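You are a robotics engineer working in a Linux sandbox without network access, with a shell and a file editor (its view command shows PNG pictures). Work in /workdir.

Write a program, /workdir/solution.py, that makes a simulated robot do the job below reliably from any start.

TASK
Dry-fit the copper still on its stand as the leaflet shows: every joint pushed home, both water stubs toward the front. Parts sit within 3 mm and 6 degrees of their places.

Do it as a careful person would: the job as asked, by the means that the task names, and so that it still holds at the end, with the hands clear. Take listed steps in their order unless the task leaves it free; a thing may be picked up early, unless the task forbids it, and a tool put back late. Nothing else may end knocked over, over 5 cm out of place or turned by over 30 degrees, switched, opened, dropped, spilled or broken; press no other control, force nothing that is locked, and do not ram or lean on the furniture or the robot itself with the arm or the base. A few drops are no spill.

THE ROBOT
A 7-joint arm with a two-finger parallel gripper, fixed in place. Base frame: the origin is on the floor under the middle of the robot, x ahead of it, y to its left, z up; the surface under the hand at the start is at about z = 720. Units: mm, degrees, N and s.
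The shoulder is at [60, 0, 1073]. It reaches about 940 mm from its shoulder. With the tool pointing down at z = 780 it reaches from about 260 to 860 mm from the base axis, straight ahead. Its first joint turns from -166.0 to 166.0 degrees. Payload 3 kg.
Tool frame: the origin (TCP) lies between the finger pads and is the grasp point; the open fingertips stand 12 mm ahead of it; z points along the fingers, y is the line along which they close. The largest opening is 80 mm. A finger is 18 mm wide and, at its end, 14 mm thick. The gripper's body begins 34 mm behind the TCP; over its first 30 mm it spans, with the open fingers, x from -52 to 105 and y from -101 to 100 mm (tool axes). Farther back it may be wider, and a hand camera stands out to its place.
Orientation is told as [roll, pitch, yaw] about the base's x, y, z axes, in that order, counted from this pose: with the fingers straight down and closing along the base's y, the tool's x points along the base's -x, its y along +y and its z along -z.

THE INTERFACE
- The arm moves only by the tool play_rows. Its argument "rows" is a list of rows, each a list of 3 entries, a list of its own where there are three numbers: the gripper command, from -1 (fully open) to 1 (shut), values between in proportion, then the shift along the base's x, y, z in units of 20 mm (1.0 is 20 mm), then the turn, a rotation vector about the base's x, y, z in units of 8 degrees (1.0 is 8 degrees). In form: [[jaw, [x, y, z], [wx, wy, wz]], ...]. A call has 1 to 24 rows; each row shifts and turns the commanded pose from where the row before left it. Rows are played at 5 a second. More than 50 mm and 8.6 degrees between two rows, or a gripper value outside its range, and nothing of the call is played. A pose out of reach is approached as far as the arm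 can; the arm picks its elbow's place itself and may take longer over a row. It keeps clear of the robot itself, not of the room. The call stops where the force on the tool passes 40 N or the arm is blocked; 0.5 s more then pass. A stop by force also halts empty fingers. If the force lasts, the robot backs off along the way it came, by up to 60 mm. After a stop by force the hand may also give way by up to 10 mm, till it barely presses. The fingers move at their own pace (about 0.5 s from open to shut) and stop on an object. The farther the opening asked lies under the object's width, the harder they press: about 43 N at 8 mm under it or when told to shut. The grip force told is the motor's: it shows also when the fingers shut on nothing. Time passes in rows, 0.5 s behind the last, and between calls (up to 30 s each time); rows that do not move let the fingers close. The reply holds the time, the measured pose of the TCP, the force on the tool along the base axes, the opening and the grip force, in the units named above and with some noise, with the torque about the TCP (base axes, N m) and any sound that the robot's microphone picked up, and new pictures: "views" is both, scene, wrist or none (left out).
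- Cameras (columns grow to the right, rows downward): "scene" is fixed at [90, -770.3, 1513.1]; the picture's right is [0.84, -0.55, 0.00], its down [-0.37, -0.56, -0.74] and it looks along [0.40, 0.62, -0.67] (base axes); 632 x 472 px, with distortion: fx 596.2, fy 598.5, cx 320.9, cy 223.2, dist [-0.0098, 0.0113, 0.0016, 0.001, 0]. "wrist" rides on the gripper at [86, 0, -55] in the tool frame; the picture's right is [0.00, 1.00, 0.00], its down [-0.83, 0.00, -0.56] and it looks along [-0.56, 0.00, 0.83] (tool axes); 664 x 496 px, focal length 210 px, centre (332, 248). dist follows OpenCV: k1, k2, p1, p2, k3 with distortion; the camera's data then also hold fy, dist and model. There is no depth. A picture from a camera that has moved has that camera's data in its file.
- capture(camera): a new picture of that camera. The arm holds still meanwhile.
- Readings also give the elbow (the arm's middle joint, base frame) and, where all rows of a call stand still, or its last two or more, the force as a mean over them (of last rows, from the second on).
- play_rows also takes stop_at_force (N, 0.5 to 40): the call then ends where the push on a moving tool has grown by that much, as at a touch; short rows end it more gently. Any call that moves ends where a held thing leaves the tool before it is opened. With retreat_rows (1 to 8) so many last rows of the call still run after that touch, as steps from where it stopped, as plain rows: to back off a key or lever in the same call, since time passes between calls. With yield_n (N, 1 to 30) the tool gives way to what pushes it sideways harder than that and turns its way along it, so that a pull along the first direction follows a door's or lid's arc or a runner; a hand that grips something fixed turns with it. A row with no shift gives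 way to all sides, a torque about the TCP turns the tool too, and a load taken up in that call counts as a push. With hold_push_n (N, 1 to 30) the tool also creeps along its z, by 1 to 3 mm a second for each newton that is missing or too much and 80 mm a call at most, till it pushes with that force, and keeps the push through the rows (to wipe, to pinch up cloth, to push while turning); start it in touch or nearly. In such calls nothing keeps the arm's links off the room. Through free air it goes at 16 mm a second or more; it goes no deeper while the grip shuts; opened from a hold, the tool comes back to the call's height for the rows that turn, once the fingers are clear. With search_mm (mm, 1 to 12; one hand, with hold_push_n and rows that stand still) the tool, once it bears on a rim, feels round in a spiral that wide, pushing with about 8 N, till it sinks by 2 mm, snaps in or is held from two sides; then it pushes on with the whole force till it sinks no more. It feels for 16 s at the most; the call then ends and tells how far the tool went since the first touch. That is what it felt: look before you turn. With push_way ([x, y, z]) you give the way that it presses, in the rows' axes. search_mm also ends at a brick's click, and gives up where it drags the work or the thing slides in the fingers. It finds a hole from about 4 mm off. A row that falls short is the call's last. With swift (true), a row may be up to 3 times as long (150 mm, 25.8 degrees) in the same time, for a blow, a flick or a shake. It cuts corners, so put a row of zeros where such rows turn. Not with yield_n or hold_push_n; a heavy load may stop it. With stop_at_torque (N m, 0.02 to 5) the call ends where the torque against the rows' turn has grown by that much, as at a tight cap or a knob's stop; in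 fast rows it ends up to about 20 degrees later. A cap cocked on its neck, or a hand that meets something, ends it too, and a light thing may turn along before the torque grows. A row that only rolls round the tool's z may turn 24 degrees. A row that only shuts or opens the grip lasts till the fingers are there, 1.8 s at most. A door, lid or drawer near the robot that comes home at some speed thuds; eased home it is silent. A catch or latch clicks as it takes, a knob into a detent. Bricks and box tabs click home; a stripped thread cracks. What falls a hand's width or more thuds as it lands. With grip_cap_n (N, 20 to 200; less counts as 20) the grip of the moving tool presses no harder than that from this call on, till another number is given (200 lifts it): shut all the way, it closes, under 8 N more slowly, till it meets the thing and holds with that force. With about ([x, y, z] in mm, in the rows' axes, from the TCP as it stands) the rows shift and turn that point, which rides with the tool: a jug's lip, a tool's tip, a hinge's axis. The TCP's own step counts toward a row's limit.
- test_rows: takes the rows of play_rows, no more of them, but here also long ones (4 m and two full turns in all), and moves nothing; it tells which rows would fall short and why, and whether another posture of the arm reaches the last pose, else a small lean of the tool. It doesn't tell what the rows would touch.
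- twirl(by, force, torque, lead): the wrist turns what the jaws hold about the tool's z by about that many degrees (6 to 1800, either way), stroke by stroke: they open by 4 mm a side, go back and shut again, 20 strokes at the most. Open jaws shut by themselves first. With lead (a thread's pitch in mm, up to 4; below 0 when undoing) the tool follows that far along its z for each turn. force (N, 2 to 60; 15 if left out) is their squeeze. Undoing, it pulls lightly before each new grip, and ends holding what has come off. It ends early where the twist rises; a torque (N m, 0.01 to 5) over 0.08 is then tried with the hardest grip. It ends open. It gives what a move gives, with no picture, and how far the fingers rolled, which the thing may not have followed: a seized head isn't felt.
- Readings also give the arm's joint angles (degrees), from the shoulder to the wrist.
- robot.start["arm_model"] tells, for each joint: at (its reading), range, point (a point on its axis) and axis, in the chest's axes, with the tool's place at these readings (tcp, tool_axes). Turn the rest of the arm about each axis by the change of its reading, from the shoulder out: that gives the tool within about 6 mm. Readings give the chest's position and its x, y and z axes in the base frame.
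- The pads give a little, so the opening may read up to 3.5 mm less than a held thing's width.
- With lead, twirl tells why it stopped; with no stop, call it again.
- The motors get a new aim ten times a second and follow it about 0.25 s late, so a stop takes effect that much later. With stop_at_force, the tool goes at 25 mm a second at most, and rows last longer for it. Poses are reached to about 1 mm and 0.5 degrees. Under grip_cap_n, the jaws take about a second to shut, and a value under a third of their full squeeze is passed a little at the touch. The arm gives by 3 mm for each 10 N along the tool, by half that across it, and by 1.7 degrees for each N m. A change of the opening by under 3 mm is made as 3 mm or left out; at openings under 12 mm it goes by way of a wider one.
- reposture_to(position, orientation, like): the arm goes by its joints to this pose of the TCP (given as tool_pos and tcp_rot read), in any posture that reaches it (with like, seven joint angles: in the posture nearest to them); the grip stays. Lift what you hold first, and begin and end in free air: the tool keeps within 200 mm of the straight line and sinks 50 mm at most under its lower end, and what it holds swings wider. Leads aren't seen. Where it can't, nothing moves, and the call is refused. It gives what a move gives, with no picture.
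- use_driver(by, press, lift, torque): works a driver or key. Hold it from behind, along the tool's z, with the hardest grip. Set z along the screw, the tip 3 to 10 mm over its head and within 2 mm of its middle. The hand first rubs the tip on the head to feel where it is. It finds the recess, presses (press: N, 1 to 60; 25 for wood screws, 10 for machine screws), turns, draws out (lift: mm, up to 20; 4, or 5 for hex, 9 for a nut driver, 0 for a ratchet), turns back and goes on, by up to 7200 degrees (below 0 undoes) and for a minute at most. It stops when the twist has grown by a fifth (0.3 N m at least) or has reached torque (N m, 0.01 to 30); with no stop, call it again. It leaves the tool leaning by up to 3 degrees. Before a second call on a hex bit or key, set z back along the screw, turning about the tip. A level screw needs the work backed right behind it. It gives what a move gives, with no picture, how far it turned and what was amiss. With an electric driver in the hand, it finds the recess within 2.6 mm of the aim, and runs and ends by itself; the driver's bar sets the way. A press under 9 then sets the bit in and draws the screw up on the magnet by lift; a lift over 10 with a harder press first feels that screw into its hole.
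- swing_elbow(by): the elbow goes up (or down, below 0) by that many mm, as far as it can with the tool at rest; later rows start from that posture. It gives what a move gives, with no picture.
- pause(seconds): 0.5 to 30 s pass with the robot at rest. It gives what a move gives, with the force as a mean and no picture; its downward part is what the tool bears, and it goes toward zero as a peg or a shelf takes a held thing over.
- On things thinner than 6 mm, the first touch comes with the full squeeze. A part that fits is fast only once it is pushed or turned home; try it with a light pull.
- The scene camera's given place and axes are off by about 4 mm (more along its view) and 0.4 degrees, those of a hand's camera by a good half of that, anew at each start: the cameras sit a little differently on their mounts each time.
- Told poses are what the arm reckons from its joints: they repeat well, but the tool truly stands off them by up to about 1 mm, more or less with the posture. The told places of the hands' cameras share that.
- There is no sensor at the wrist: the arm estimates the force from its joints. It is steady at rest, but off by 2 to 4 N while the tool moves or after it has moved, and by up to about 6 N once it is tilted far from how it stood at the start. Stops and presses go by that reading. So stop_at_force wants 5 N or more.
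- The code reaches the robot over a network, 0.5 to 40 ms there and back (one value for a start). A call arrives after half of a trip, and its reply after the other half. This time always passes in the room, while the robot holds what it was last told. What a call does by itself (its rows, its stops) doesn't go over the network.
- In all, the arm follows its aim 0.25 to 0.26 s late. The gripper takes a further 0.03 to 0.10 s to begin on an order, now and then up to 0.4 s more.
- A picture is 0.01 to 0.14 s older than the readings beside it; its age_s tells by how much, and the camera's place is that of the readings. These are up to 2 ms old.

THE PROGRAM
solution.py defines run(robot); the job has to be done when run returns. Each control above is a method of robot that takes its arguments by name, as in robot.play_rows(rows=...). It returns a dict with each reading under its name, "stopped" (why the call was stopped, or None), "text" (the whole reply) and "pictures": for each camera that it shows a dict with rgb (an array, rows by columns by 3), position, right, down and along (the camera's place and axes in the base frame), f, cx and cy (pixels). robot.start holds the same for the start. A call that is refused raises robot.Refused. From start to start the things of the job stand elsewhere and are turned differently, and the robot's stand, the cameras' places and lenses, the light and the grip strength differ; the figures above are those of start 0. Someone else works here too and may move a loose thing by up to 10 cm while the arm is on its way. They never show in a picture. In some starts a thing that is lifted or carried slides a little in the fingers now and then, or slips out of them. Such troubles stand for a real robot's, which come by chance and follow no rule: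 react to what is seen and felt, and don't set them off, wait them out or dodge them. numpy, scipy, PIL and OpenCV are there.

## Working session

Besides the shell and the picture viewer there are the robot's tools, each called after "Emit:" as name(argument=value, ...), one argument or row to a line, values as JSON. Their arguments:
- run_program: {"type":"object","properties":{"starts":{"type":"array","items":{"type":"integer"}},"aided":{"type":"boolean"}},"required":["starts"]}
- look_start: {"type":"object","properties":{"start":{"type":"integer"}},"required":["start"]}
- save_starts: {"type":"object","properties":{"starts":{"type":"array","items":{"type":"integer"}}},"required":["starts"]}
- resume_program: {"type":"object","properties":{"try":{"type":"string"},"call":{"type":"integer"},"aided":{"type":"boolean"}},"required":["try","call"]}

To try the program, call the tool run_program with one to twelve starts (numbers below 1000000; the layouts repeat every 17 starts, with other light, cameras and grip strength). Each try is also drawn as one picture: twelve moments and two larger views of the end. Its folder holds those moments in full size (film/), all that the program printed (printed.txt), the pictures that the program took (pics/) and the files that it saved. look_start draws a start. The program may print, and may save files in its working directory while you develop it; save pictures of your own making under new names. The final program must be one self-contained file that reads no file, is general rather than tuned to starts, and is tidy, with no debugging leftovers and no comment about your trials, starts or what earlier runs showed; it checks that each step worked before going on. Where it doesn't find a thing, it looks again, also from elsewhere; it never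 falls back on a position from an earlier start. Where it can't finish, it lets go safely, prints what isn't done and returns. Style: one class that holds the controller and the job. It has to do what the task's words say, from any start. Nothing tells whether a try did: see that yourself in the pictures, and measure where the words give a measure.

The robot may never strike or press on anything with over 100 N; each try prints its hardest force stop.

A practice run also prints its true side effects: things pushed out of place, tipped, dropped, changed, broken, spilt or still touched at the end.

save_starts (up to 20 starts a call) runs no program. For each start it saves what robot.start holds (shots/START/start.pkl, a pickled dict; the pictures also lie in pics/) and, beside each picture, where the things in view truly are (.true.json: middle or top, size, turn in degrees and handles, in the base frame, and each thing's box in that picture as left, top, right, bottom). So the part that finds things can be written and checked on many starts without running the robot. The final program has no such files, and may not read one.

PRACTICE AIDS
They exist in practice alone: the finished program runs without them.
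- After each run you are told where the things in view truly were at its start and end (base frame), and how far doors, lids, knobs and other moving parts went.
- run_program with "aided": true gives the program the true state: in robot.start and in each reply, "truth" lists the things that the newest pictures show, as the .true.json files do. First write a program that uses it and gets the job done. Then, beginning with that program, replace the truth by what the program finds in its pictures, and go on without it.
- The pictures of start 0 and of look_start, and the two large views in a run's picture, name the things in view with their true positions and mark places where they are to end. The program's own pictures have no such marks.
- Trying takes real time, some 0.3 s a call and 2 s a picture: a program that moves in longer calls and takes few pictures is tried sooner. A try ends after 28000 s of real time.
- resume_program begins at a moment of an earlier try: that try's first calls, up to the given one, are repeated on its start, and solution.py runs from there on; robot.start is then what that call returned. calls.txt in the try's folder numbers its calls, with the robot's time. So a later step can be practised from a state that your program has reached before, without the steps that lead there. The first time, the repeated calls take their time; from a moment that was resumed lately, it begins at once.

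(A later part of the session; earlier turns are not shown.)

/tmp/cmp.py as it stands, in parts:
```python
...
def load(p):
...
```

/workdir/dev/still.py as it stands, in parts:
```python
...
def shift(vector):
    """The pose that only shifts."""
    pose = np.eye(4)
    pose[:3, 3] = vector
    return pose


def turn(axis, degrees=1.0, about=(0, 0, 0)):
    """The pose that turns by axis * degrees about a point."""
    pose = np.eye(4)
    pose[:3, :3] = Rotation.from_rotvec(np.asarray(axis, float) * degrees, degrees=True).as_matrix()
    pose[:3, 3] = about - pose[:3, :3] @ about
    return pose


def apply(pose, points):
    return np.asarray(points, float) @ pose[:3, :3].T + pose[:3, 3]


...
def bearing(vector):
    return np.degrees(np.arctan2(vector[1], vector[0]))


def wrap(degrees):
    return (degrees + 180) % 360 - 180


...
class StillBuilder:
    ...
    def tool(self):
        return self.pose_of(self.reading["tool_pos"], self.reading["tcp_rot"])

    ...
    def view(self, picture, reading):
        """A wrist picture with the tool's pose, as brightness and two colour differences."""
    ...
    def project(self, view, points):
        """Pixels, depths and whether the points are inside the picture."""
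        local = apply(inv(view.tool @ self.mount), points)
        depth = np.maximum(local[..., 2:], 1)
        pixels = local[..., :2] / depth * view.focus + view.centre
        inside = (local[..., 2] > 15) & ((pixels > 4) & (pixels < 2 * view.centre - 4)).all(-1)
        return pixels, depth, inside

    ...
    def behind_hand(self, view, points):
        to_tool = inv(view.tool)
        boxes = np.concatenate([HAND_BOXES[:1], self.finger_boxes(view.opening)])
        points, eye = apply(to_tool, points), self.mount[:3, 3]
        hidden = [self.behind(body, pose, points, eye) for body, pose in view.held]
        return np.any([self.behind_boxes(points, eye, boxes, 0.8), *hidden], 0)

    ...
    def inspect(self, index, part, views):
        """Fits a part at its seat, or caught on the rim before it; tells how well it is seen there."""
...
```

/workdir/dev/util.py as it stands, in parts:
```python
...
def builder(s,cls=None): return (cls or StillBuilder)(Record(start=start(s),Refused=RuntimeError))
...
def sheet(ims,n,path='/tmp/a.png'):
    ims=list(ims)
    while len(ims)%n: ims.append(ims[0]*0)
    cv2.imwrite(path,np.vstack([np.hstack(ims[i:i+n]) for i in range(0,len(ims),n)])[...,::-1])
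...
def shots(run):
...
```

View /tmp/a.png

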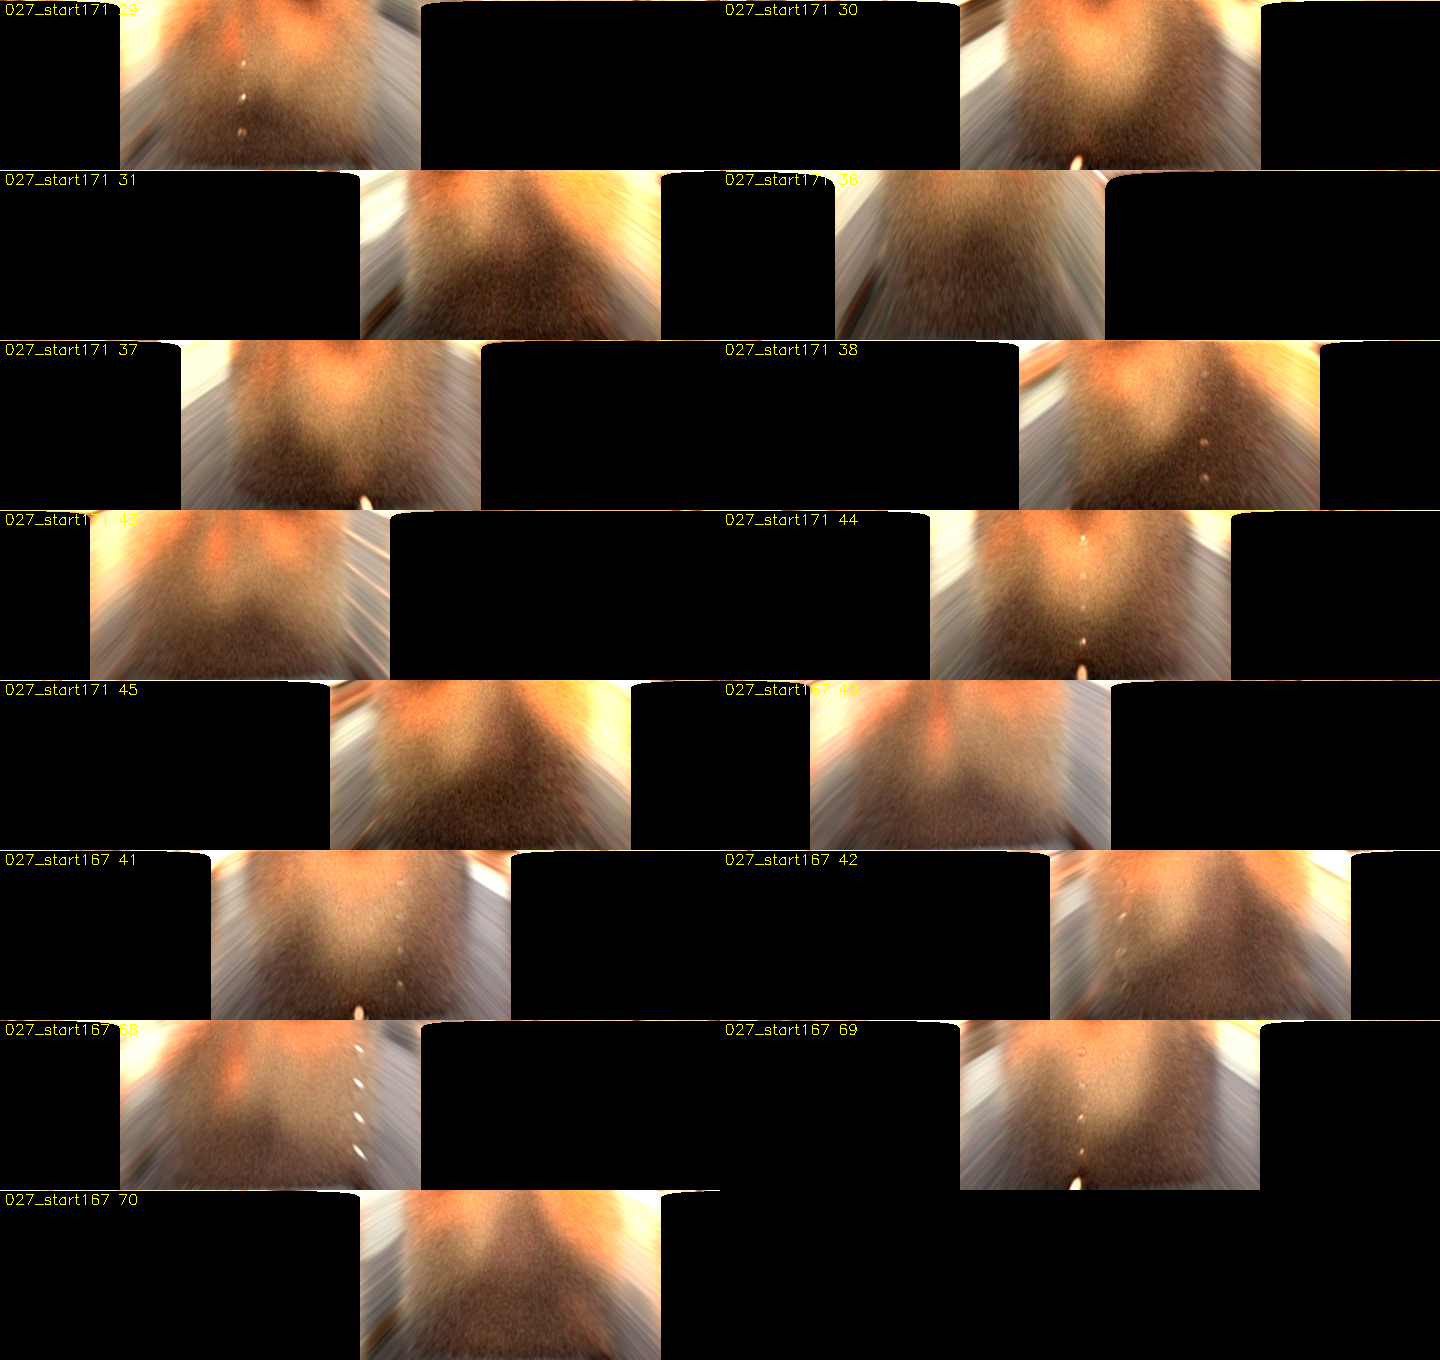

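View /tmp/b.png

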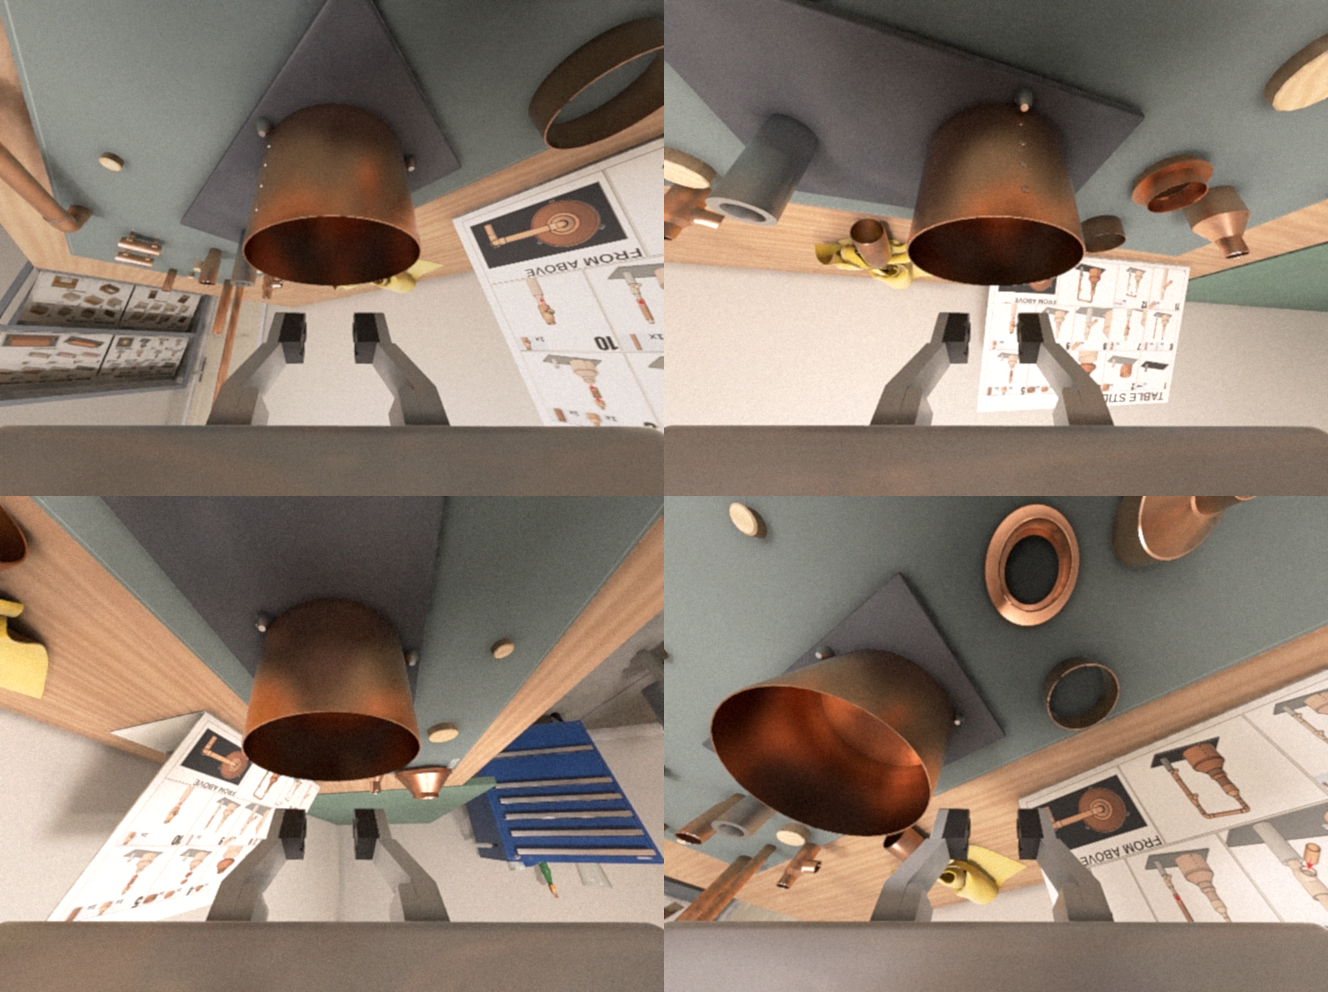

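```bash
cd /workdir; cat > dev/seamset.py <<'E'
# collects all seam looks of earlier runs into /tmp/seamset.pkl
import sys,re,os; sys.path.insert(0,'/workdir/dev')
from util import *
out=[]
for r in sorted(glob.glob('/workdir/runs/02[1-9]_start*')):
    if not os.path.exists(r+'/shots.pkl'): continue
    L=open(r+'/log.txt').read()
    M=re.findall(r'v(\d+)\] seam (\S+) (\S+)',L)
    if not M: continue
    d=pickle.load(open(r+'/shots.pkl','rb')); S=d['shots']; b=builder(0)
    for n,sc,yaw in M:
        n=int(n)
        if n>len(S) or n<3: continue
        vars(b).update(pickle.loads(S[n-1]['state']))
        if 0 not in b.fitted: continue
        V=[]
        for s in S[n-3:n]:
            pic=dict(s['pic']); pic['rgb']=cv2.imdecode(pic['rgb'],1); V.append(b.view(pic,s['reading']))
        b.clutter=np.float64(b.clutter)
        part=b.fitted[0]; b.inspect(0,part,V)
        t=[t for t in (S[n-1]['truth'] or []) if 'boiler' in t['name']]
        for v in V: v.rgb=np.float16(v.rgb); del v.image
        out.append(dict(run=os.path.basename(r),n=n,score=float(sc),yaw=float(yaw)-90,true=t[0]['yaw']-90 if t else None,views=V,pose=part.pose,mount=b.mount,kit=b.kit))
pickle.dump(out,open('/tmp/seamset.pkl','wb')); print(len(out))
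E
timeout 570 python3 dev/seamset.py; ls -la /tmp/seamset.pkl; free -g | head -2
```

```text
124
-rw-r--r-- 1 agent agent 735284752 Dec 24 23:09 /tmp/seamset.pkl
               total        used        free      shared  buff/cache   available
Mem:               3           0           1           0           1           3
```

```bash
cd /workdir; cat > dev/ev_seam2.py <<'E'
import sys; sys.path.insert(0,'/workdir/dev')
from util import *
D=pickle.load(open('/tmp/seamset.pkl','rb')); b=builder(0)
def score(d,f=0.9,c=2.2,e=1.1,gamma=1,cap=12,gap=1.0,facing=0.35):
    b.mount=d['mount']
    spots=np.array([(60.8,0,h) for h in range(15,70,9)])
    frames=[d['pose']@turn(Z,k) for k in range(360)]
    P,outward=np.array([apply(fr,spots) for fr in frames]),np.array(frames)[:,None,:3,0]
    tot=0;cnt=0;per=[]
    for v in d['views']:
        light=(np.float32(v.rgb).mean(2)+5)**gamma
        fine,coarse=(cv2.GaussianBlur(light,(0,0),s) for s in (f,c))
        dots=cv2.GaussianBlur((fine-coarse)**2,(0,0),e)
        px,_,seen=b.project(v,P); rays=(v.tool@b.mount)[:3,3]-P
        seen&=(rays*outward).sum(2)>facing*norm(rays,axis=2)
        seen&=~b.behind_hand(v,P.reshape(-1,3)).reshape(seen.shape)
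        seen=seen.all(1)
        if not seen.any(): continue
        en=cv2.remap(dots,np.float32(px),None,cv2.INTER_LINEAR)
        ev=np.log(np.clip(en/np.median(en[seen]),1,cap))
        s=seen*(ev[:,::2].mean(1)-gap*ev[:,1::2].mean(1))
        tot=tot+s;cnt=cnt+seen;per.append(s)
    return tot/np.sqrt(np.maximum(cnt,1))
def run(**kw):
    rows=[]
    for d in D:
        s=score(d,**kw); k=s.argmax(); yaw=bearing(d['pose'][:3,0])+k
        rest=s[abs(wrap(np.arange(360)-k))>8].max()
        rows.append((s.max(),rest,wrap(yaw-bearing(-d['kit'][:3,1])),None if d['true'] is None else wrap(yaw-d['true']),d))
    return rows
if __name__=='__main__':
    for s,rest,off,err,d in sorted(run(),key=lambda r:r[0]):
        print('%s %3d old %.2f new %.2f rest %.2f at %4.0f err %s trueoff %s'%(d['run'],d['n'],d['score'],s,rest,off,None if err is None else round(err,1),None if err is None else round(wrap(d['true']-bearing(-d['kit'][:3,1])))))
E
time python3 dev/ev_seam2.py
```

```text
026_start163  45 old 0.41 new 0.48 rest 0.47 at  -14 err None trueoff None
025_start142  30 old 1.28 new 0.49 rest 0.37 at   76 err 76.0 trueoff 0
021_start139  30 old 1.47 new 0.50 rest 0.49 at   45 err -38.1 trueoff 83
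026_start159  33 old 1.74 new 0.53 rest 0.42 at   63 err None trueoff None
027_start167  29 old 0.60 new 0.55 rest 0.54 at  -20 err None trueoff None
027_start171  67 old 0.69 new 0.55 rest 0.51 at   60 err None trueoff None
027_start167  78 old 0.59 new 0.57 rest 0.56 at   21 err None trueoff None
025_start144  30 old 0.60 new 0.58 rest 0.57 at   18 err -79.0 trueoff 97
025_start152  30 old 0.37 new 0.59 rest 0.57 at -120 err -65.0 trueoff -55
027_start173  30 old 1.58 new 0.59 rest 0.47 at   76 err None trueoff None
027_start168  30 old 0.48 new 0.60 rest 0.50 at  -40 err None trueoff None
027_start172  30 old 0.39 new 0.60 rest 0.51 at   -3 err None trueoff None
027_start171  74 old 0.58 new 0.60 rest 0.52 at   42 err None trueoff None
027_start167  50 old 0.44 new 0.61 rest 0.57 at    9 err None trueoff None
026_start156  23 old 0.46 new 0.62 rest 0.55 at   43 err None trueoff None
026_start163  52 old 0.43 new 0.62 rest 0.55 at   -3 err None trueoff None
026_start161  30 old 0.98 new 0.64 rest 0.63 at   32 err None trueoff None
026_start156  44 old 0.94 new 0.65 rest 0.53 at    4 err None trueoff None
026_start158  23 old 0.54 new 0.66 rest 0.51 at  -28 err None trueoff None
025_start152  37 old 0.60 new 0.66 rest 0.44 at   86 err -29.2 trueoff 115
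021_start136  26 old 0.40 new 0.66 rest 0.60 at  108 err -101.0 trueoff -151
027_start169  23 old 1.90 new 0.66 rest 0.65 at   14 err None trueoff None
027_start171  53 old 0.61 new 0.67 rest 0.45 at   23 err None trueoff None
027_start165  23 old 0.34 new 0.67 rest 0.56 at    1 err None trueoff None
027_start167  57 old 0.62 new 0.67 rest 0.45 at   72 err None trueoff None
027_start165  37 old 2.07 new 0.68 rest 0.46 at   50 err None trueoff None
025_start152  23 old 0.54 new 0.68 rest 0.55 at   38 err -97.2 trueoff 135
027_start171  60 old 0.65 new 0.68 rest 0.66 at   40 err None trueoff None
025_start144  37 old 0.72 new 0.68 rest 0.55 at    1 err 94.1 trueoff -93
027_start170  30 old 2.40 new 0.69 rest 0.65 at  -17 err None trueoff None
021_start135  23 old 1.56 new 0.70 rest 0.65 at    0 err 30.0 trueoff -30
026_start156  51 old 1.03 new 0.71 rest 0.69 at   78 err None trueoff None
027_start167  36 old 0.53 new 0.71 rest 0.61 at  -61 err None trueoff None
027_start175  23 old 1.33 new 0.72 rest 0.71 at   96 err None trueoff None
027_start168  23 old 0.54 new 0.72 rest 0.59 at  100 err None trueoff None
025_start148  50 old 1.65 new 0.75 rest 0.54 at    5 err 1.0 trueoff 4
027_start171  81 old 0.44 new 0.75 rest 0.54 at   41 err None trueoff None
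021_start139  23 old 0.72 new 0.76 rest 0.61 at   46 err -121.2 trueoff 167
025_start150  23 old 0.49 new 0.76 rest 0.70 at   -4 err -160.9 trueoff 157
027_start174  23 old 0.41 new 0.76 rest 0.64 at   67 err None trueoff None
027_start172  23 old 0.69 new 0.79 rest 0.58 at  -23 err None trueoff None
025_start151  37 old 0.59 new 0.82 rest 0.63 at   -1 err 152.0 trueoff -153
027_start173  23 old 0.87 new 0.83 rest 0.65 at    2 err None trueoff None
025_start148  36 old 0.59 new 0.83 rest 0.80 at   69 err 134.0 trueoff -65
025_start145  37 old 1.33 new 0.84 rest 0.79 at    4 err 3.9 trueoff 0
027_start162  30 old 1.40 new 0.84 rest 0.63 at    3 err None trueoff None
025_start147  23 old 0.40 new 0.87 rest 0.75 at   14 err 108.0 trueoff -94
025_start148  43 old 1.01 new 0.89 rest 0.85 at   74 err -31.0 trueoff 105
026_start155  26 old 0.79 new 0.89 rest 0.68 at   97 err None trueoff None
027_start171  32 old 0.78 new 0.89 rest 0.57 at  -59 err None trueoff None
027_start171  46 old 0.80 new 0.91 rest 0.52 at    2 err None trueoff None
025_start144  23 old 0.58 new 0.91 rest 0.60 at  107 err 179.9 trueoff -73
027_start172  37 old 1.51 new 0.93 rest 0.69 at    3 err None trueoff None
025_start148  29 old 0.43 new 0.94 rest 0.88 at   -2 err -126.9 trueoff 125
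026_start153  23 old 0.52 new 0.95 rest 0.87 at  105 err None trueoff None
025_start149  33 old 1.13 new 0.97 rest 0.65 at    4 err 3.2 trueoff 1
021_start133  43 old 1.12 new 0.98 rest 0.76 at    1 err 0.9 trueoff 0
025_start145  23 old 0.52 new 1.03 rest 1.03 at    2 err 118.0 trueoff -116
027_start171  39 old 0.97 new 1.03 rest 0.44 at   60 err None trueoff None
026_start158  30 old 1.07 new 1.07 rest 0.70 at  -15 err None trueoff None
026_start153  37 old 1.41 new 1.08 rest 0.70 at    2 err None trueoff None
027_start167  43 old 0.79 new 1.10 rest 0.66 at   21 err None trueoff None
021_start138  23 old 1.93 new 1.10 rest 0.91 at  -73 err 2.0 trueoff -75
026_start158  37 old 0.88 new 1.10 rest 0.58 at    1 err None trueoff None
025_start152  44 old 0.52 new 1.11 rest 0.81 at   40 err 114.8 trueoff -75
026_start162  30 old 1.66 new 1.13 rest 0.61 at   -3 err None trueoff None
025_start142  23 old 1.19 new 1.16 rest 0.56 at   22 err -0.1 trueoff 22
026_start157  34 old 0.99 new 1.17 rest 0.56 at   19 err None trueoff None
025_start145  30 old 1.28 new 1.18 rest 0.98 at   58 err 2.8 trueoff 55
021_start138  30 old 1.72 new 1.19 rest 0.66 at   -0 err 1.9 trueoff -2
027_start166  23 old 1.40 new 1.19 rest 0.74 at  -37 err None trueoff None
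025_start151  44 old 1.63 new 1.21 rest 0.98 at   17 err 0.2 trueoff 17
025_start144  44 old 1.21 new 1.22 rest 0.50 at   75 err -1.9 trueoff 77
025_start147  37 old 1.60 new 1.24 rest 0.58 at   -1 err -2.9 trueoff 2
026_start163  59 old 1.32 new 1.25 rest 0.60 at   49 err None trueoff None
025_start143  23 old 0.98 new 1.27 rest 0.79 at  -59 err -2.2 trueoff -57
025_start141  23 old 1.97 new 1.28 rest 0.73 at   -4 err -2.9 trueoff -1
021_start134  30 old 1.89 new 1.32 rest 0.85 at   -2 err -3.1 trueoff 1
025_start149  26 old 1.20 new 1.32 rest 0.64 at   69 err -2.0 trueoff 71
027_start167  71 old 0.78 new 1.33 rest 0.72 at   -0 err None trueoff None
026_start154  23 old 1.72 new 1.33 rest 1.09 at   22 err None trueoff None
025_start146  30 old 1.34 new 1.35 rest 0.69 at    2 err 1.2 trueoff 1
021_start136  40 old 1.47 new 1.38 rest 0.54 at   -1 err 0.8 trueoff -2
025_start150  37 old 1.22 new 1.39 rest 0.54 at   -3 err -1.9 trueoff -1
021_start134  23 old 1.47 new 1.40 rest 0.90 at  -30 err 2.8 trueoff -33
027_start174  37 old 1.55 new 1.40 rest 0.62 at    1 err None trueoff None
027_start162  23 old 1.33 new 1.40 rest 0.70 at  -25 err None trueoff None
026_start154  30 old 1.85 new 1.41 rest 0.72 at   -3 err None trueoff None
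027_start174  30 old 1.06 new 1.41 rest 0.67 at  -15 err None trueoff None
026_start160  30 old 1.08 new 1.42 rest 0.58 at    1 err None trueoff None
027_start170  23 old 1.84 new 1.44 rest 0.68 at   11 err None trueoff None
027_start168  37 old 1.12 new 1.46 rest 0.54 at   14 err None trueoff None
027_start168  44 old 0.89 new 1.50 rest 0.72 at   -3 err None trueoff None
027_start166  30 old 1.37 new 1.53 rest 0.83 at    3 err None trueoff None
026_start159  26 old 1.44 new 1.62 rest 0.99 at  -58 err None trueoff None
021_start136  33 old 1.38 new 1.64 rest 0.59 at   17 err -0.8 trueoff 18
025_start146  23 old 1.41 new 1.65 rest 0.60 at    1 err -2.9 trueoff 4
026_start160  23 old 1.28 new 1.65 rest 0.67 at  -59 err None trueoff None
026_start155  33 old 1.12 new 1.65 rest 0.46 at    1 err None trueoff None
021_start135  30 old 1.49 new 1.65 rest 0.80 at    2 err 1.1 trueoff 1
026_start156  37 old 0.63 new 1.66 rest 0.64 at   -1 err None trueoff None
026_start161  23 old 0.99 new 1.66 rest 0.82 at  -30 err None trueoff None
026_start162  23 old 1.31 new 1.73 rest 0.60 at   -7 err None trueoff None
025_start147  30 old 1.52 new 1.73 rest 0.84 at   77 err 1.1 trueoff 76
027_start165  30 old 1.87 new 1.77 rest 0.66 at  -28 err None trueoff None
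026_start164  30 old 1.84 new 1.77 rest 0.70 at    3 err None trueoff None
025_start150  30 old 1.07 new 1.78 rest 0.55 at  -36 err -3.0 trueoff -33
025_start143  30 old 1.34 new 1.78 rest 0.62 at   -1 err -0.1 trueoff -1
025_start151  51 old 2.01 new 1.78 rest 0.67 at    1 err 1.2 trueoff 0
027_start167  64 old 0.90 new 1.82 rest 0.69 at   18 err None trueoff None
026_start157  41 old 1.28 new 1.82 rest 0.58 at   -1 err None trueoff None
021_start137  30 old 0.96 new 1.85 rest 0.93 at    2 err 1.0 trueoff 1
026_start164  23 old 1.62 new 1.85 rest 0.97 at   43 err None trueoff None
027_start173  37 old 1.59 new 1.85 rest 0.52 at    1 err None trueoff None
021_start137  23 old 1.57 new 1.85 rest 0.67 at   19 err 3.0 trueoff 16
026_start163  66 old 1.17 new 1.88 rest 0.85 at   -2 err None trueoff None
027_start169  30 old 1.45 new 1.90 rest 0.84 at    3 err None trueoff None
027_start175  30 old 1.39 new 1.91 rest 0.79 at    4 err None trueoff None
026_start156  30 old 0.95 new 1.96 rest 0.57 at -116 err None trueoff None
021_start139  37 old 1.16 new 2.05 rest 0.46 at    1 err 1.0 trueoff 0
021_start133  36 old 1.01 new 2.06 rest 0.57 at    4 err 1.0 trueoff 3
021_start136  47 old 1.51 new 2.06 rest 0.95 at    3 err 0.8 trueoff 2
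021_start133  29 old 1.52 new 2.19 rest 0.74 at   98 err 2.1 trueoff 96
026_start153  30 old 2.10 new 2.30 rest 0.47 at   17 err None trueoff None
real	0m7.171s
user	0m6.159s
sys	0m0.945s
```

```bash
cd /workdir; cat > /tmp/lab.py <<'E'
import sys; sys.path.insert(0,'/workdir/dev')
from ev_seam2 import *
R=run(); runs={}
for r in R: runs.setdefault(r[-1]['run'],[]).append(r)
lab={}
for name,rs in runs.items():
    # chain[k]: how far the boiler was turned before look k
    chain=[0]
    for a,c in zip(rs,rs[1:]): chain.append(chain[-1]+wrap(bearing(c[-1]['pose'][:3,0])-a[-1]['yaw']))
    best=max(range(len(rs)),key=lambda k:rs[k][0]); front=bearing(-rs[0][-1]['kit'][:3,1])
    base=rs[best][2]+front-chain[best]
    txt=[]
    for k,r in enumerate(rs):
        d=r[-1]; est=base+chain[k]
        lab[name,d['n']]=d['true'] if d['true'] is not None else est
        txt.append('%4.0f(%s|%.0f %.1f)'%(wrap(est-front),'' if d['true'] is None else '%.0f'%wrap(d['true']-front),wrap(d['yaw']-front),d['score']))
    print(name,*txt)
pickle.dump(lab,open('/tmp/seamlab.pkl','wb'))
E
python3 /tmp/lab.py
```

```text
021_start133   98(96|93 1.5)    5(3|3 1.0)    2(0|1 1.1)
021_start134  -30(-33|-34 1.5)    4(1|1 1.9)
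021_start135  -30(-30|-32 1.6)    2(1|1 1.5)
021_start136 -151(-151|-170 0.4)   19(18|20 1.4)   -1(-2|-4 1.5)    3(2|2 1.5)
021_start137   19(16|16 1.6)    3(1|2 1.0)
021_start138  -74(-75|-74 1.9)   -0(-2|-2 1.7)
021_start139  168(167|84 0.7)   84(83|83 1.5)    1(0|-2 1.2)
025_start141   -4(-1|-1 2.0)
025_start142   22(22|22 1.2)    0(0|0 1.3)
025_start143  -57(-57|-56 1.0)   -1(-1|-2 1.3)
025_start144  -75(-73|-170 0.6)   95(97|-170 0.6)  -95(-93|-170 0.7)   75(77|77 1.2)
025_start145 -112(-116|-170 0.5)   58(55|55 1.3)    3(0|-0 1.3)
025_start146    1(4|4 1.4)   -3(1|-1 1.3)
025_start147  -93(-94|-170 0.4)   77(76|73 1.5)    4(2|2 1.6)
025_start148   -2(125|-170 0.4)  168(-65|-170 0.6)  -22(105|101 1.0) -123(4|4 1.6)
025_start149   69(71|70 1.2)   -1(1|1 1.1)
025_start150  154(157|-170 0.5)  -36(-33|-32 1.1)   -4(-1|-1 1.2)
025_start151 -152(-153|-170 0.6)   18(17|17 1.6)    1(0|0 2.0)
025_start152 -110(135|-170 0.5)   60(-55|-170 0.4) -130(115|-170 0.6)   40(-75|-170 0.5)
026_start153 -103(|-120 0.5)   17(|13 2.1)    4(|-2 1.4)
026_start154   16(|19 1.7)   -3(|-1 1.9)
026_start155 -119(|-120 0.8)    1(|-1 1.1)
026_start156  124(|-120 0.5) -116(|-116 0.9)    0(|-120 0.6)  120(|116 0.9)    4(|3 1.0)
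026_start157   15(|16 1.0)   -1(|1 1.3)
026_start158 -135(|-120 0.5)  -15(|-16 1.1)    1(|0 0.9)
026_start159  -58(|-59 1.4)    1(|3 1.7)
026_start160  -59(|-57 1.3)   -2(|-0 1.1)
026_start161  -30(|-29 1.0)   -1(|1 1.0)
026_start162   -7(|-7 1.3)   -0(|-0 1.7)
026_start163  169(|-120 0.4)  -71(|-120 0.4)   49(|51 1.3)   -2(|-1 1.2)
026_start164   43(|40 1.6)    3(|0 1.8)
027_start162  -25(|-22 1.3)   -3(|1 1.4)
027_start165 -148(|-120 0.3)  -28(|-25 1.9)   -3(|0 2.1)
027_start166  -33(|-36 1.4)    3(|1 1.4)
027_start167  138(|-120 0.6) -102(|-120 0.5)   18(|-120 0.8)  138(|-120 0.4) -102(|-120 0.6)   18(|18 0.9)   -0(|-120 0.8)  120(|-120 0.6)
027_start168  130(|-120 0.5) -110(|-120 0.5)   10(|13 1.1)   -3(|-0 0.9)
027_start169  -28(|-31 1.9)    3(|-1 1.4)
027_start170   11(|13 1.8)   -2(|1 2.4)
027_start171  -60(|-120 0.8)   60(|60 1.0)    0(|-120 0.8)  120(|-120 0.6) -120(|-120 0.7)    0(|-120 0.7)  120(|-120 0.6) -120(|-120 0.4)
027_start172  123(|-120 0.7) -117(|-120 0.4)    3(|-1 1.5)
027_start173  122(|116 0.9)    6(|5 1.6)    1(|-0 1.6)
027_start174 -135(|-120 0.4)  -15(|-11 1.1)   -4(|-1 1.6)
027_start175  119(|115 1.3)    4(|2 1.4)
```

```bash
cd /workdir; cat > /tmp/opt.py <<'E'
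import sys; sys.path.insert(0,'/workdir/dev')
from util import *
D=pickle.load(open('/tmp/seamset.pkl','rb')); lab=pickle.load(open('/tmp/seamlab.pkl','rb')); b=builder(0)
ims=[]
for d in D:
    b.mount=d['mount']; t=lab[d['run'],d['n']]
    frames=[shift(d['pose'][:3,3])@turn(Z,t+k) for k in range(-180,180)]
    d['off']=wrap(t-bearing(-d['kit'][:3,1]))
    for v in d['views']:
        v.rgb=np.float32(v.rgb)
        v.geo={}
        for r in (60.2,60.8,61.4):
            spots=np.array([(r,0,h) for h in np.arange(6,79,1.5)])
            P,outward=np.array([apply(fr,spots) for fr in frames]),np.array(frames)[:,None,:3,0]
            px,_,seen=b.project(v,P); rays=(v.tool@b.mount)[:3,3]-P
            v.cos=(rays*outward).sum(2)/norm(rays,axis=2)
            v.geo[r]=px
        v.seen=seen&~b.behind_hand(v,P.reshape(-1,3)).reshape(seen.shape)
        lo=np.maximum(px.reshape(-1,2).min(0)-15,0).astype(int); hi=(px.reshape(-1,2).max(0)+15).astype(int)
        v.rgb=v.rgb[lo[1]:hi[1],lo[0]:hi[0]].copy(); v.geo={r:np.float32(p-lo) for r,p in v.geo.items()}
    if abs(d['off'])<65 and d['true'] is not None and len(ims)<24:
        v=max(d['views'],key=lambda v:v.cos[180,20]); u=cv2.remap(v.rgb,cv2.resize(v.geo[60.8][165:196],None,fx=6,fy=4,interpolation=cv2.INTER_LINEAR),None,cv2.INTER_CUBIC)
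        ims.append(np.clip(u*1.6,0,255).astype(np.uint8))
pickle.dump(D,open('/tmp/seamsmall.pkl','wb')); sheet(ims,4)
E
python3 /tmp/opt.py; ls -la /tmp/seamsmall.pkl
```

```text
-rw-r--r-- 1 agent agent 410288100 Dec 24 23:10 /tmp/seamsmall.pkl
```

View /tmp/a.png

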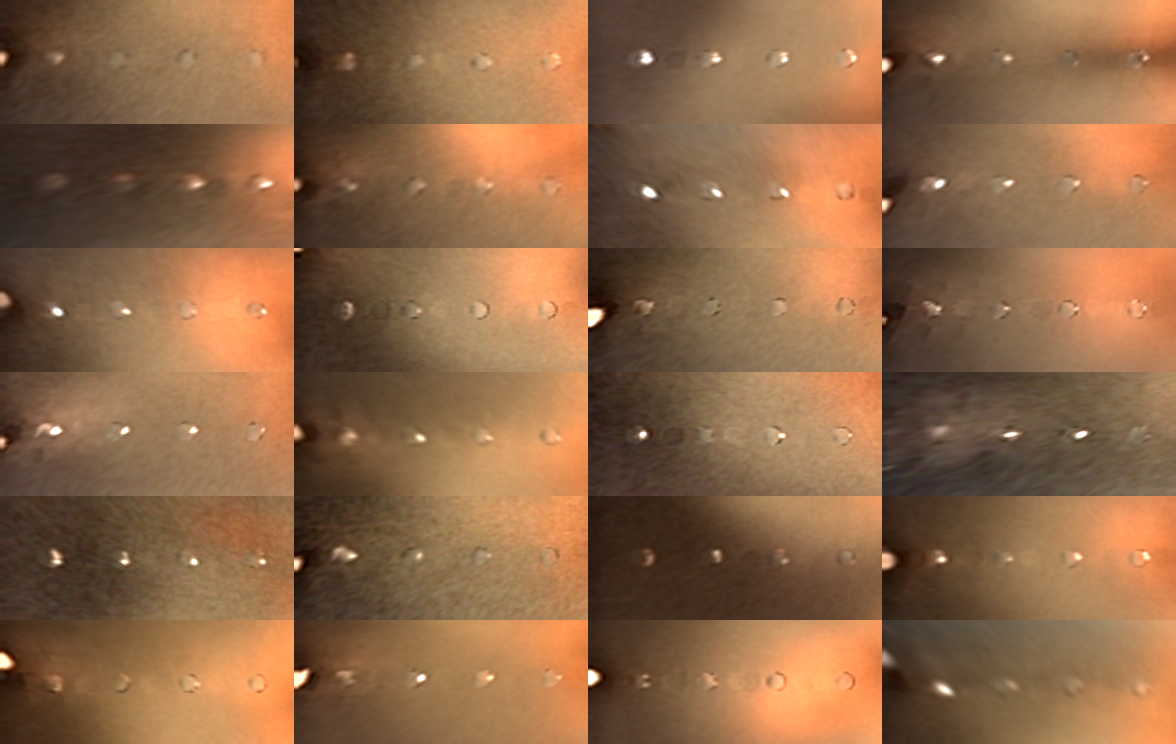

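```bash
cd /workdir; cat > /tmp/opt2.py <<'E'
import sys; sys.path.insert(0,'/workdir/dev')
from util import *
D=pickle.load(open('/tmp/seamsmall.pkl','rb'))
H=np.arange(6,79,1.5)
def interp(a,hs):
    i=(np.array(hs)-6)/1.5; k=i.astype(int); w=(i-k)[None,:,None]
    return np.float32(a[:,k]*(1-w)+a[:,k+1]*w)
def score(d,hs=(18.5,35.3,52.1,69),r=60.8,f=.9,c=2,e=1,g=0,p=1,face=.3,gap=0,mode='mean',norm_='all',cap=9,cw=0):
    S=W=0; per=[]
    hs=np.array(hs); mid=(hs[1:]+hs[:-1])/2
    for v in d['views']:
        L=v.rgb.mean(2); L=np.log(L+10) if g==0 else (L+5)**g/g/50**g
        dots=cv2.GaussianBlur(abs(cv2.GaussianBlur(L,(0,0),f)-cv2.GaussianBlur(L,(0,0),c))**p,(0,0),e)**(1/p)
        k=((hs-6)/1.5).round().astype(int)
        seen=v.seen[:,k]&(v.cos[:,k]>face)
        if not seen.any(): continue
        ev=np.log(cv2.remap(dots,interp(v.geo[r],hs),None,cv2.INTER_LINEAR)+1e-3)
        if norm_=='view': ev=np.minimum(ev-np.median(ev[seen]),cap)
        if norm_=='row': ev=np.minimum(ev-np.array([np.median(ev[seen[:,j],j]) if seen[:,j].any() else 0 for j in range(4)]),cap)
        if gap:
            em=np.log(cv2.remap(dots,interp(v.geo[r],mid),None,cv2.INTER_LINEAR)+1e-3)
            em=em-np.median(em[seen[:,1:]])
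            ev=ev-gap*em.mean(1,keepdims=True)
        w=seen*np.maximum(v.cos[:,k],0)**cw
        S=S+w*ev; W=W+w; per.append(np.where(seen.sum(1)>=3,(seen*ev).sum(1)/np.maximum(seen.sum(1),1),np.nan))
    n=W.sum(1)
    if mode=='mean': s=np.where(np.isfinite(per).any(0),S.sum(1)/np.maximum(n,1e-6),np.nan); return s-np.nanmedian(s)
    if mode=='sqrt': return np.where(np.isfinite(per).any(0),S.sum(1)/np.sqrt(4*np.maximum(n,1e-6)),np.nan)
    if mode=='max': return np.fmax.reduce(per)
def test(**kw):
    T=[];F=[];E=[];G=[]
    for d in D:
        s=np.nan_to_num(score(d,**kw),nan=-1); t=s[175:186].max(); F.append(np.r_[s[:171],s[190:]].max())
        if abs(d['off'])<=70:
            T.append(t)
            if d['true'] is not None and abs(d['off'])<10: E.append(s[174:187].argmax()-6)
        elif abs(d['off'])<=125: G.append(t)
    T=np.sort(T);F=np.sort(F)[::-1]; th=(T[:3].mean()+F[:3].mean())/2
    print(kw,'T',T[:5],'F',F[:4],'ratio %.2f'%(T[:4].mean()/F[:4].mean()),'side %.2f'%np.mean(np.array(G)>th),'err %.1f %d'%(np.std(E),abs(np.array(E)).max()),flush=True)
if __name__=='__main__':
    test(hs=(15,33,51,69)); test()
    for kw in (dict(norm_='view'),dict(norm_='row'),dict(norm_='row',mode='sqrt'),dict(norm_='row',mode='max'),dict(norm_='row',mode='sqrt',g=1),dict(norm_='row',mode='sqrt',g=.5),dict(norm_='row',mode='sqrt',p=2)
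      ,dict(norm_='row',mode='sqrt',e=1.5),dict(norm_='row',mode='sqrt',e=2),dict(norm_='row',mode='sqrt',gap=.5),dict(norm_='row',mode='sqrt',gap=1),dict(norm_='row',mode='sqrt',f=.6,c=1.5),dict(norm_='row',mode='sqrt',f=1.2,c=2.5),dict(norm_='row',mode='sqrt',face=.4),dict(norm_='row',mode='sqrt',r=60.2),dict(norm_='row',mode='sqrt',r=61.4)): test(**kw)
E
time python3 /tmp/opt2.py 2>&1 | grep -v Warn
```

```text
{'hs': (15, 33, 51, 69)} T [-1.   -1.    0.5   0.54  0.6 ] F [0.81 0.78 0.77 0.74] ratio -0.31 side 0.30 err 0.8 2
{} T [-1.   -1.    0.71  1.15  1.16] F [0.82 0.78 0.73 0.71] ratio -0.05 side 0.30 err 0.6 1
{'norm_': 'view'} T [-1.   -1.    0.73  1.04  1.15] F [0.76 0.69 0.62 0.62] ratio -0.09 side 0.30 err 0.6 1
{'norm_': 'row'} T [-1.   -1.    0.83  1.04  1.16] F [0.75 0.68 0.65 0.63] ratio -0.05 side 0.30 err 0.5 1
{'norm_': 'row', 'mode': 'sqrt'} T [-1.   -1.    0.91  1.03  1.14] F [0.75 0.68 0.63 0.62] ratio -0.02 side 0.30 err 0.5 1
{'norm_': 'row', 'mode': 'max'} T [-1.   -1.    1.03  1.14  1.17] F [0.95 0.75 0.68 0.65] ratio 0.06 side 0.30 err 0.6 1
{'norm_': 'row', 'mode': 'sqrt', 'g': 1} T [-1.   -1.    1.13  1.4   1.46] F [0.72 0.69 0.68 0.62] ratio 0.20 side 0.30 err 0.6 1
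{'norm_': 'row', 'mode': 'sqrt', 'g': 0.5} T [-1.   -1.    0.98  1.2   1.28] F [0.73 0.67 0.65 0.64] ratio 0.07 side 0.30 err 0.6 1
{'norm_': 'row', 'mode': 'sqrt', 'p': 2} T [-1.   -1.    0.99  1.08  1.16] F [0.69 0.64 0.63 0.6 ] ratio 0.03 side 0.30 err 0.6 1
{'norm_': 'row', 'mode': 'sqrt', 'e': 1.5} T [-1.   -1.    0.92  1.07  1.07] F [0.58 0.56 0.56 0.55] ratio -0.00 side 0.30 err 0.5 1
{'norm_': 'row', 'mode': 'sqrt', 'e': 2} T [-1.   -1.    0.96  0.96  1.04] F [0.62 0.5  0.49 0.49] ratio -0.04 side 0.30 err 0.6 1
{'norm_': 'row', 'mode': 'sqrt', 'gap': 0.5} T [-1.   -1.    0.89  0.94  1.01] F [0.75 0.72 0.64 0.61] ratio -0.06 side 0.30 err 0.7 2
{'norm_': 'row', 'mode': 'sqrt', 'gap': 1} T [-1.   -1.    0.19  0.71  0.85] F [1.01 0.98 0.92 0.8 ] ratio -0.30 side 0.30 err 0.7 2
{'norm_': 'row', 'mode': 'sqrt', 'f': 0.6, 'c': 1.5} T [-1.   -1.    0.74  0.76  0.82] F [0.58 0.56 0.55 0.54] ratio -0.22 side 0.30 err 0.9 2
{'norm_': 'row', 'mode': 'sqrt', 'f': 1.2, 'c': 2.5} T [-1.   -1.    0.96  1.3   1.3 ] F [0.85 0.82 0.8  0.75] ratio 0.08 side 0.30 err 0.4 1
{'norm_': 'row', 'mode': 'sqrt', 'face': 0.4} T [-1. -1. -1. -1. -1.] F [0.64 0.64 0.63 0.6 ] ratio -1.59 side 0.18 err 1.6 6
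{'norm_': 'row', 'mode': 'sqrt', 'r': 60.2} T [-1.   -1.    1.31  1.37  1.43] F [0.68 0.65 0.62 0.62] ratio 0.26 side 0.30 err 0.4 1
{'norm_': 'row', 'mode': 'sqrt', 'r': 61.4} T [-1.   -1.    0.58  0.77  0.83] F [0.74 0.69 0.67 0.67] ratio -0.23 side 0.30 err 0.7 2
real	0m9.979s
user	0m9.608s
sys	0m0.443s
```

```bash
cd /workdir; cat > /tmp/opt3.py <<'E'
from opt2 import *
import opt2
base=dict(norm_='row',mode='sqrt',g=1,r=60.2,e=1.5,p=2)
keep=[]
for d in D:
    s=score(d,**base)
    ok=np.where(np.isfinite(s))[0]-180+d['off']; ok=wrap(ok)
    if abs(d['off'])<=70 and not np.isfinite(s[175:186]).any(): print(d['run'],d['n'],d['off'],'visible',ok.min(),ok.max())
    else: keep.append(d)
cover=[(lambda ok:(round(ok.min()),round(ok.max())))(wrap(np.where(np.isfinite(score(d,**base)))[0]-180+d['off'])) for d in D]
print(Counter((a//10*10,b//10*10) for a,b in cover))
opt2.D=keep
test(**base)
for kw in (dict(e=1.2),dict(e=2),dict(p=1),dict(f=1.2,c=2.5),dict(f=1.1,c=2.2,e=1.8),dict(norm_='view'),dict(mode='max'),dict(mode='mean'),dict(face=.2),dict(face=.25),dict(cap=1.5),dict(hs=(18,34.8,51.6,68.5)),dict(hs=(19,35.8,52.6,69.5)),dict(hs=(17,34,51,68)),dict(hs=(18,35,52,69))): print(kw,end=' '); test(**base|kw)
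E
cd /tmp; time python3 /tmp/opt3.py 2>&1 | grep -v Warn | sed -E "s/\{'norm_': '[a-z]+', 'mode'[^}]*\}//"
```

```text
025_start148 36 -65.02429087563266 visible -176.02429087563266 84.97570912436731
025_start152 30 -55.04311885467283 visible -175.04311885467283 84.9568811453272
Counter({(-70, 110): 22, (-90, 110): 21, (-180, 80): 14, (-80, 80): 11, (-70, 80): 11, (-60, 110): 9, (-80, 100): 7, (-120, 80): 6, (-110, 100): 5, (-90, 100): 5, (-70, 100): 3, (-60, 100): 3, (-100, 80): 2, (-90, 80): 2, (-40, 110): 1, (-50, 110): 1, (-100, 100): 1})
 T [1.48 1.49 1.63 1.67 1.68] F [0.68 0.62 0.56 0.47] ratio 2.70 side 0.27 err 0.5 1
{'e': 1.2}  T [1.57 1.58 1.64 1.72 1.77] F [0.65 0.64 0.57 0.51] ratio 2.74 side 0.30 err 0.5 1
{'e': 2}  T [1.31 1.38 1.48 1.53 1.56] F [0.94 0.76 0.74 0.54] ratio 1.91 side 0.27 err 0.6 2
{'p': 1}  T [1.49 1.5  1.51 1.61 1.67] F [0.66 0.6  0.56 0.47] ratio 2.67 side 0.27 err 0.5 1
{'f': 1.2, 'c': 2.5}  T [1.59 1.67 1.68 1.76 1.78] F [0.78 0.72 0.68 0.65] ratio 2.37 side 0.27 err 0.5 1
{'f': 1.1, 'c': 2.2, 'e': 1.8}  T [1.49 1.49 1.61 1.64 1.69] F [0.83 0.77 0.66 0.59] ratio 2.19 side 0.27 err 0.5 1
{'norm_': 'view'}  T [1.47 1.49 1.62 1.68 1.69] F [0.67 0.65 0.55 0.51] ratio 2.63 side 0.27 err 0.5 1
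{'mode': 'max'}  T [1.47 1.48 1.49 1.54 1.63] F [0.67 0.64 0.6  0.55] ratio 2.43 side 0.30 err 0.5 1
{'mode': 'mean'}  T [1.33 1.48 1.49 1.51 1.62] F [0.54 0.48 0.48 0.44] ratio 3.00 side 0.30 err 0.5 1
{'face': 0.2}  T [1.45 1.47 1.61 1.64 1.71] F [2.02 2.01 1.91 1.74] ratio 0.80 side 0.36 err 0.4 1
{'face': 0.25}  T [1.48 1.49 1.62 1.66 1.75] F [1.19 1.14 1.01 0.99] ratio 1.44 side 0.36 err 0.7 2
{'cap': 1.5}  T [1.26 1.3  1.3  1.3  1.3 ] F [0.68 0.62 0.56 0.47] ratio 2.22 side 0.30 err 1.5 3
{'hs': (18, 34.8, 51.6, 68.5)}  T [1.46 1.48 1.54 1.6  1.6 ] F [0.61 0.57 0.56 0.48] ratio 2.74 side 0.27 err 0.3 1
{'hs': (19, 35.8, 52.6, 69.5)}  T [1.45 1.48 1.65 1.69 1.69] F [0.72 0.67 0.59 0.52] ratio 2.50 side 0.27 err 0.6 1
{'hs': (17, 34, 51, 68)}  T [1.35 1.36 1.39 1.4  1.43] F [0.55 0.53 0.49 0.49] ratio 2.65 side 0.27 err 0.4 1
{'hs': (18, 35, 52, 69)}  T [1.48 1.48 1.57 1.64 1.66] F [0.68 0.6  0.57 0.47] ratio 2.66 side 0.27 err 0.5 1
real	0m9.857s
user	0m9.564s
sys	0m0.359s
```

```bash
cd /tmp; cat > /tmp/opt4.py <<'E'
from opt2 import *
import opt2
base=dict(norm_='all',mode='mean',g=1,r=60.2,e=1.5,p=2,hs=(18,35,52,69))
opt2.D=[d for d in D if (d['run'],d['n']) not in (('025_start148',36),('025_start152',30))]
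for kw in ({},dict(norm_='view'),dict(p=1),dict(e=1.3),dict(face=.33)): print(kw,end=' '); test(**base|kw)
E
python3 /tmp/opt4.py 2>&1 | grep -v Warn | sed -E "s/\{'norm_': '[a-z]+', 'mode'[^}]*\}//"; cat /workdir/dev/ed.py
```

```text
{}  T [1.44 1.5  1.51 1.53 1.63] F [0.55 0.53 0.47 0.47] ratio 2.97 side 0.30 err 0.6 1
{'norm_': 'view'}  T [1.34 1.47 1.48 1.51 1.58] F [0.56 0.49 0.48 0.48] ratio 2.88 side 0.30 err 0.6 1
{'p': 1}  T [1.35 1.43 1.54 1.55 1.63] F [0.55 0.5  0.5  0.49] ratio 2.87 side 0.30 err 0.4 1
{'e': 1.3}  T [1.48 1.51 1.56 1.6  1.69] F [0.52 0.51 0.5  0.49] ratio 3.05 side 0.30 err 0.5 1
{'face': 0.33}  T [-1. -1. -1. -1. -1.] F [0.52 0.5  0.49 0.49] ratio -1.99 side 0.21 err 1.3 6
def sub(p,a,b,cnt=1):
    p='/workdir/dev/src/'+p; s=open(p).read(); assert a in s,(p,a); open(p,'w').write(s.replace(a,b) if cnt==0 else s.replace(a,b,cnt))
def block(p,a,b,new):
    p='/workdir/dev/src/'+p; s=open(p).read(); i=s.index(a); j=s.index(b,i) if b else len(s); open(p,'w').write(s[:i]+new+s[j:])
```

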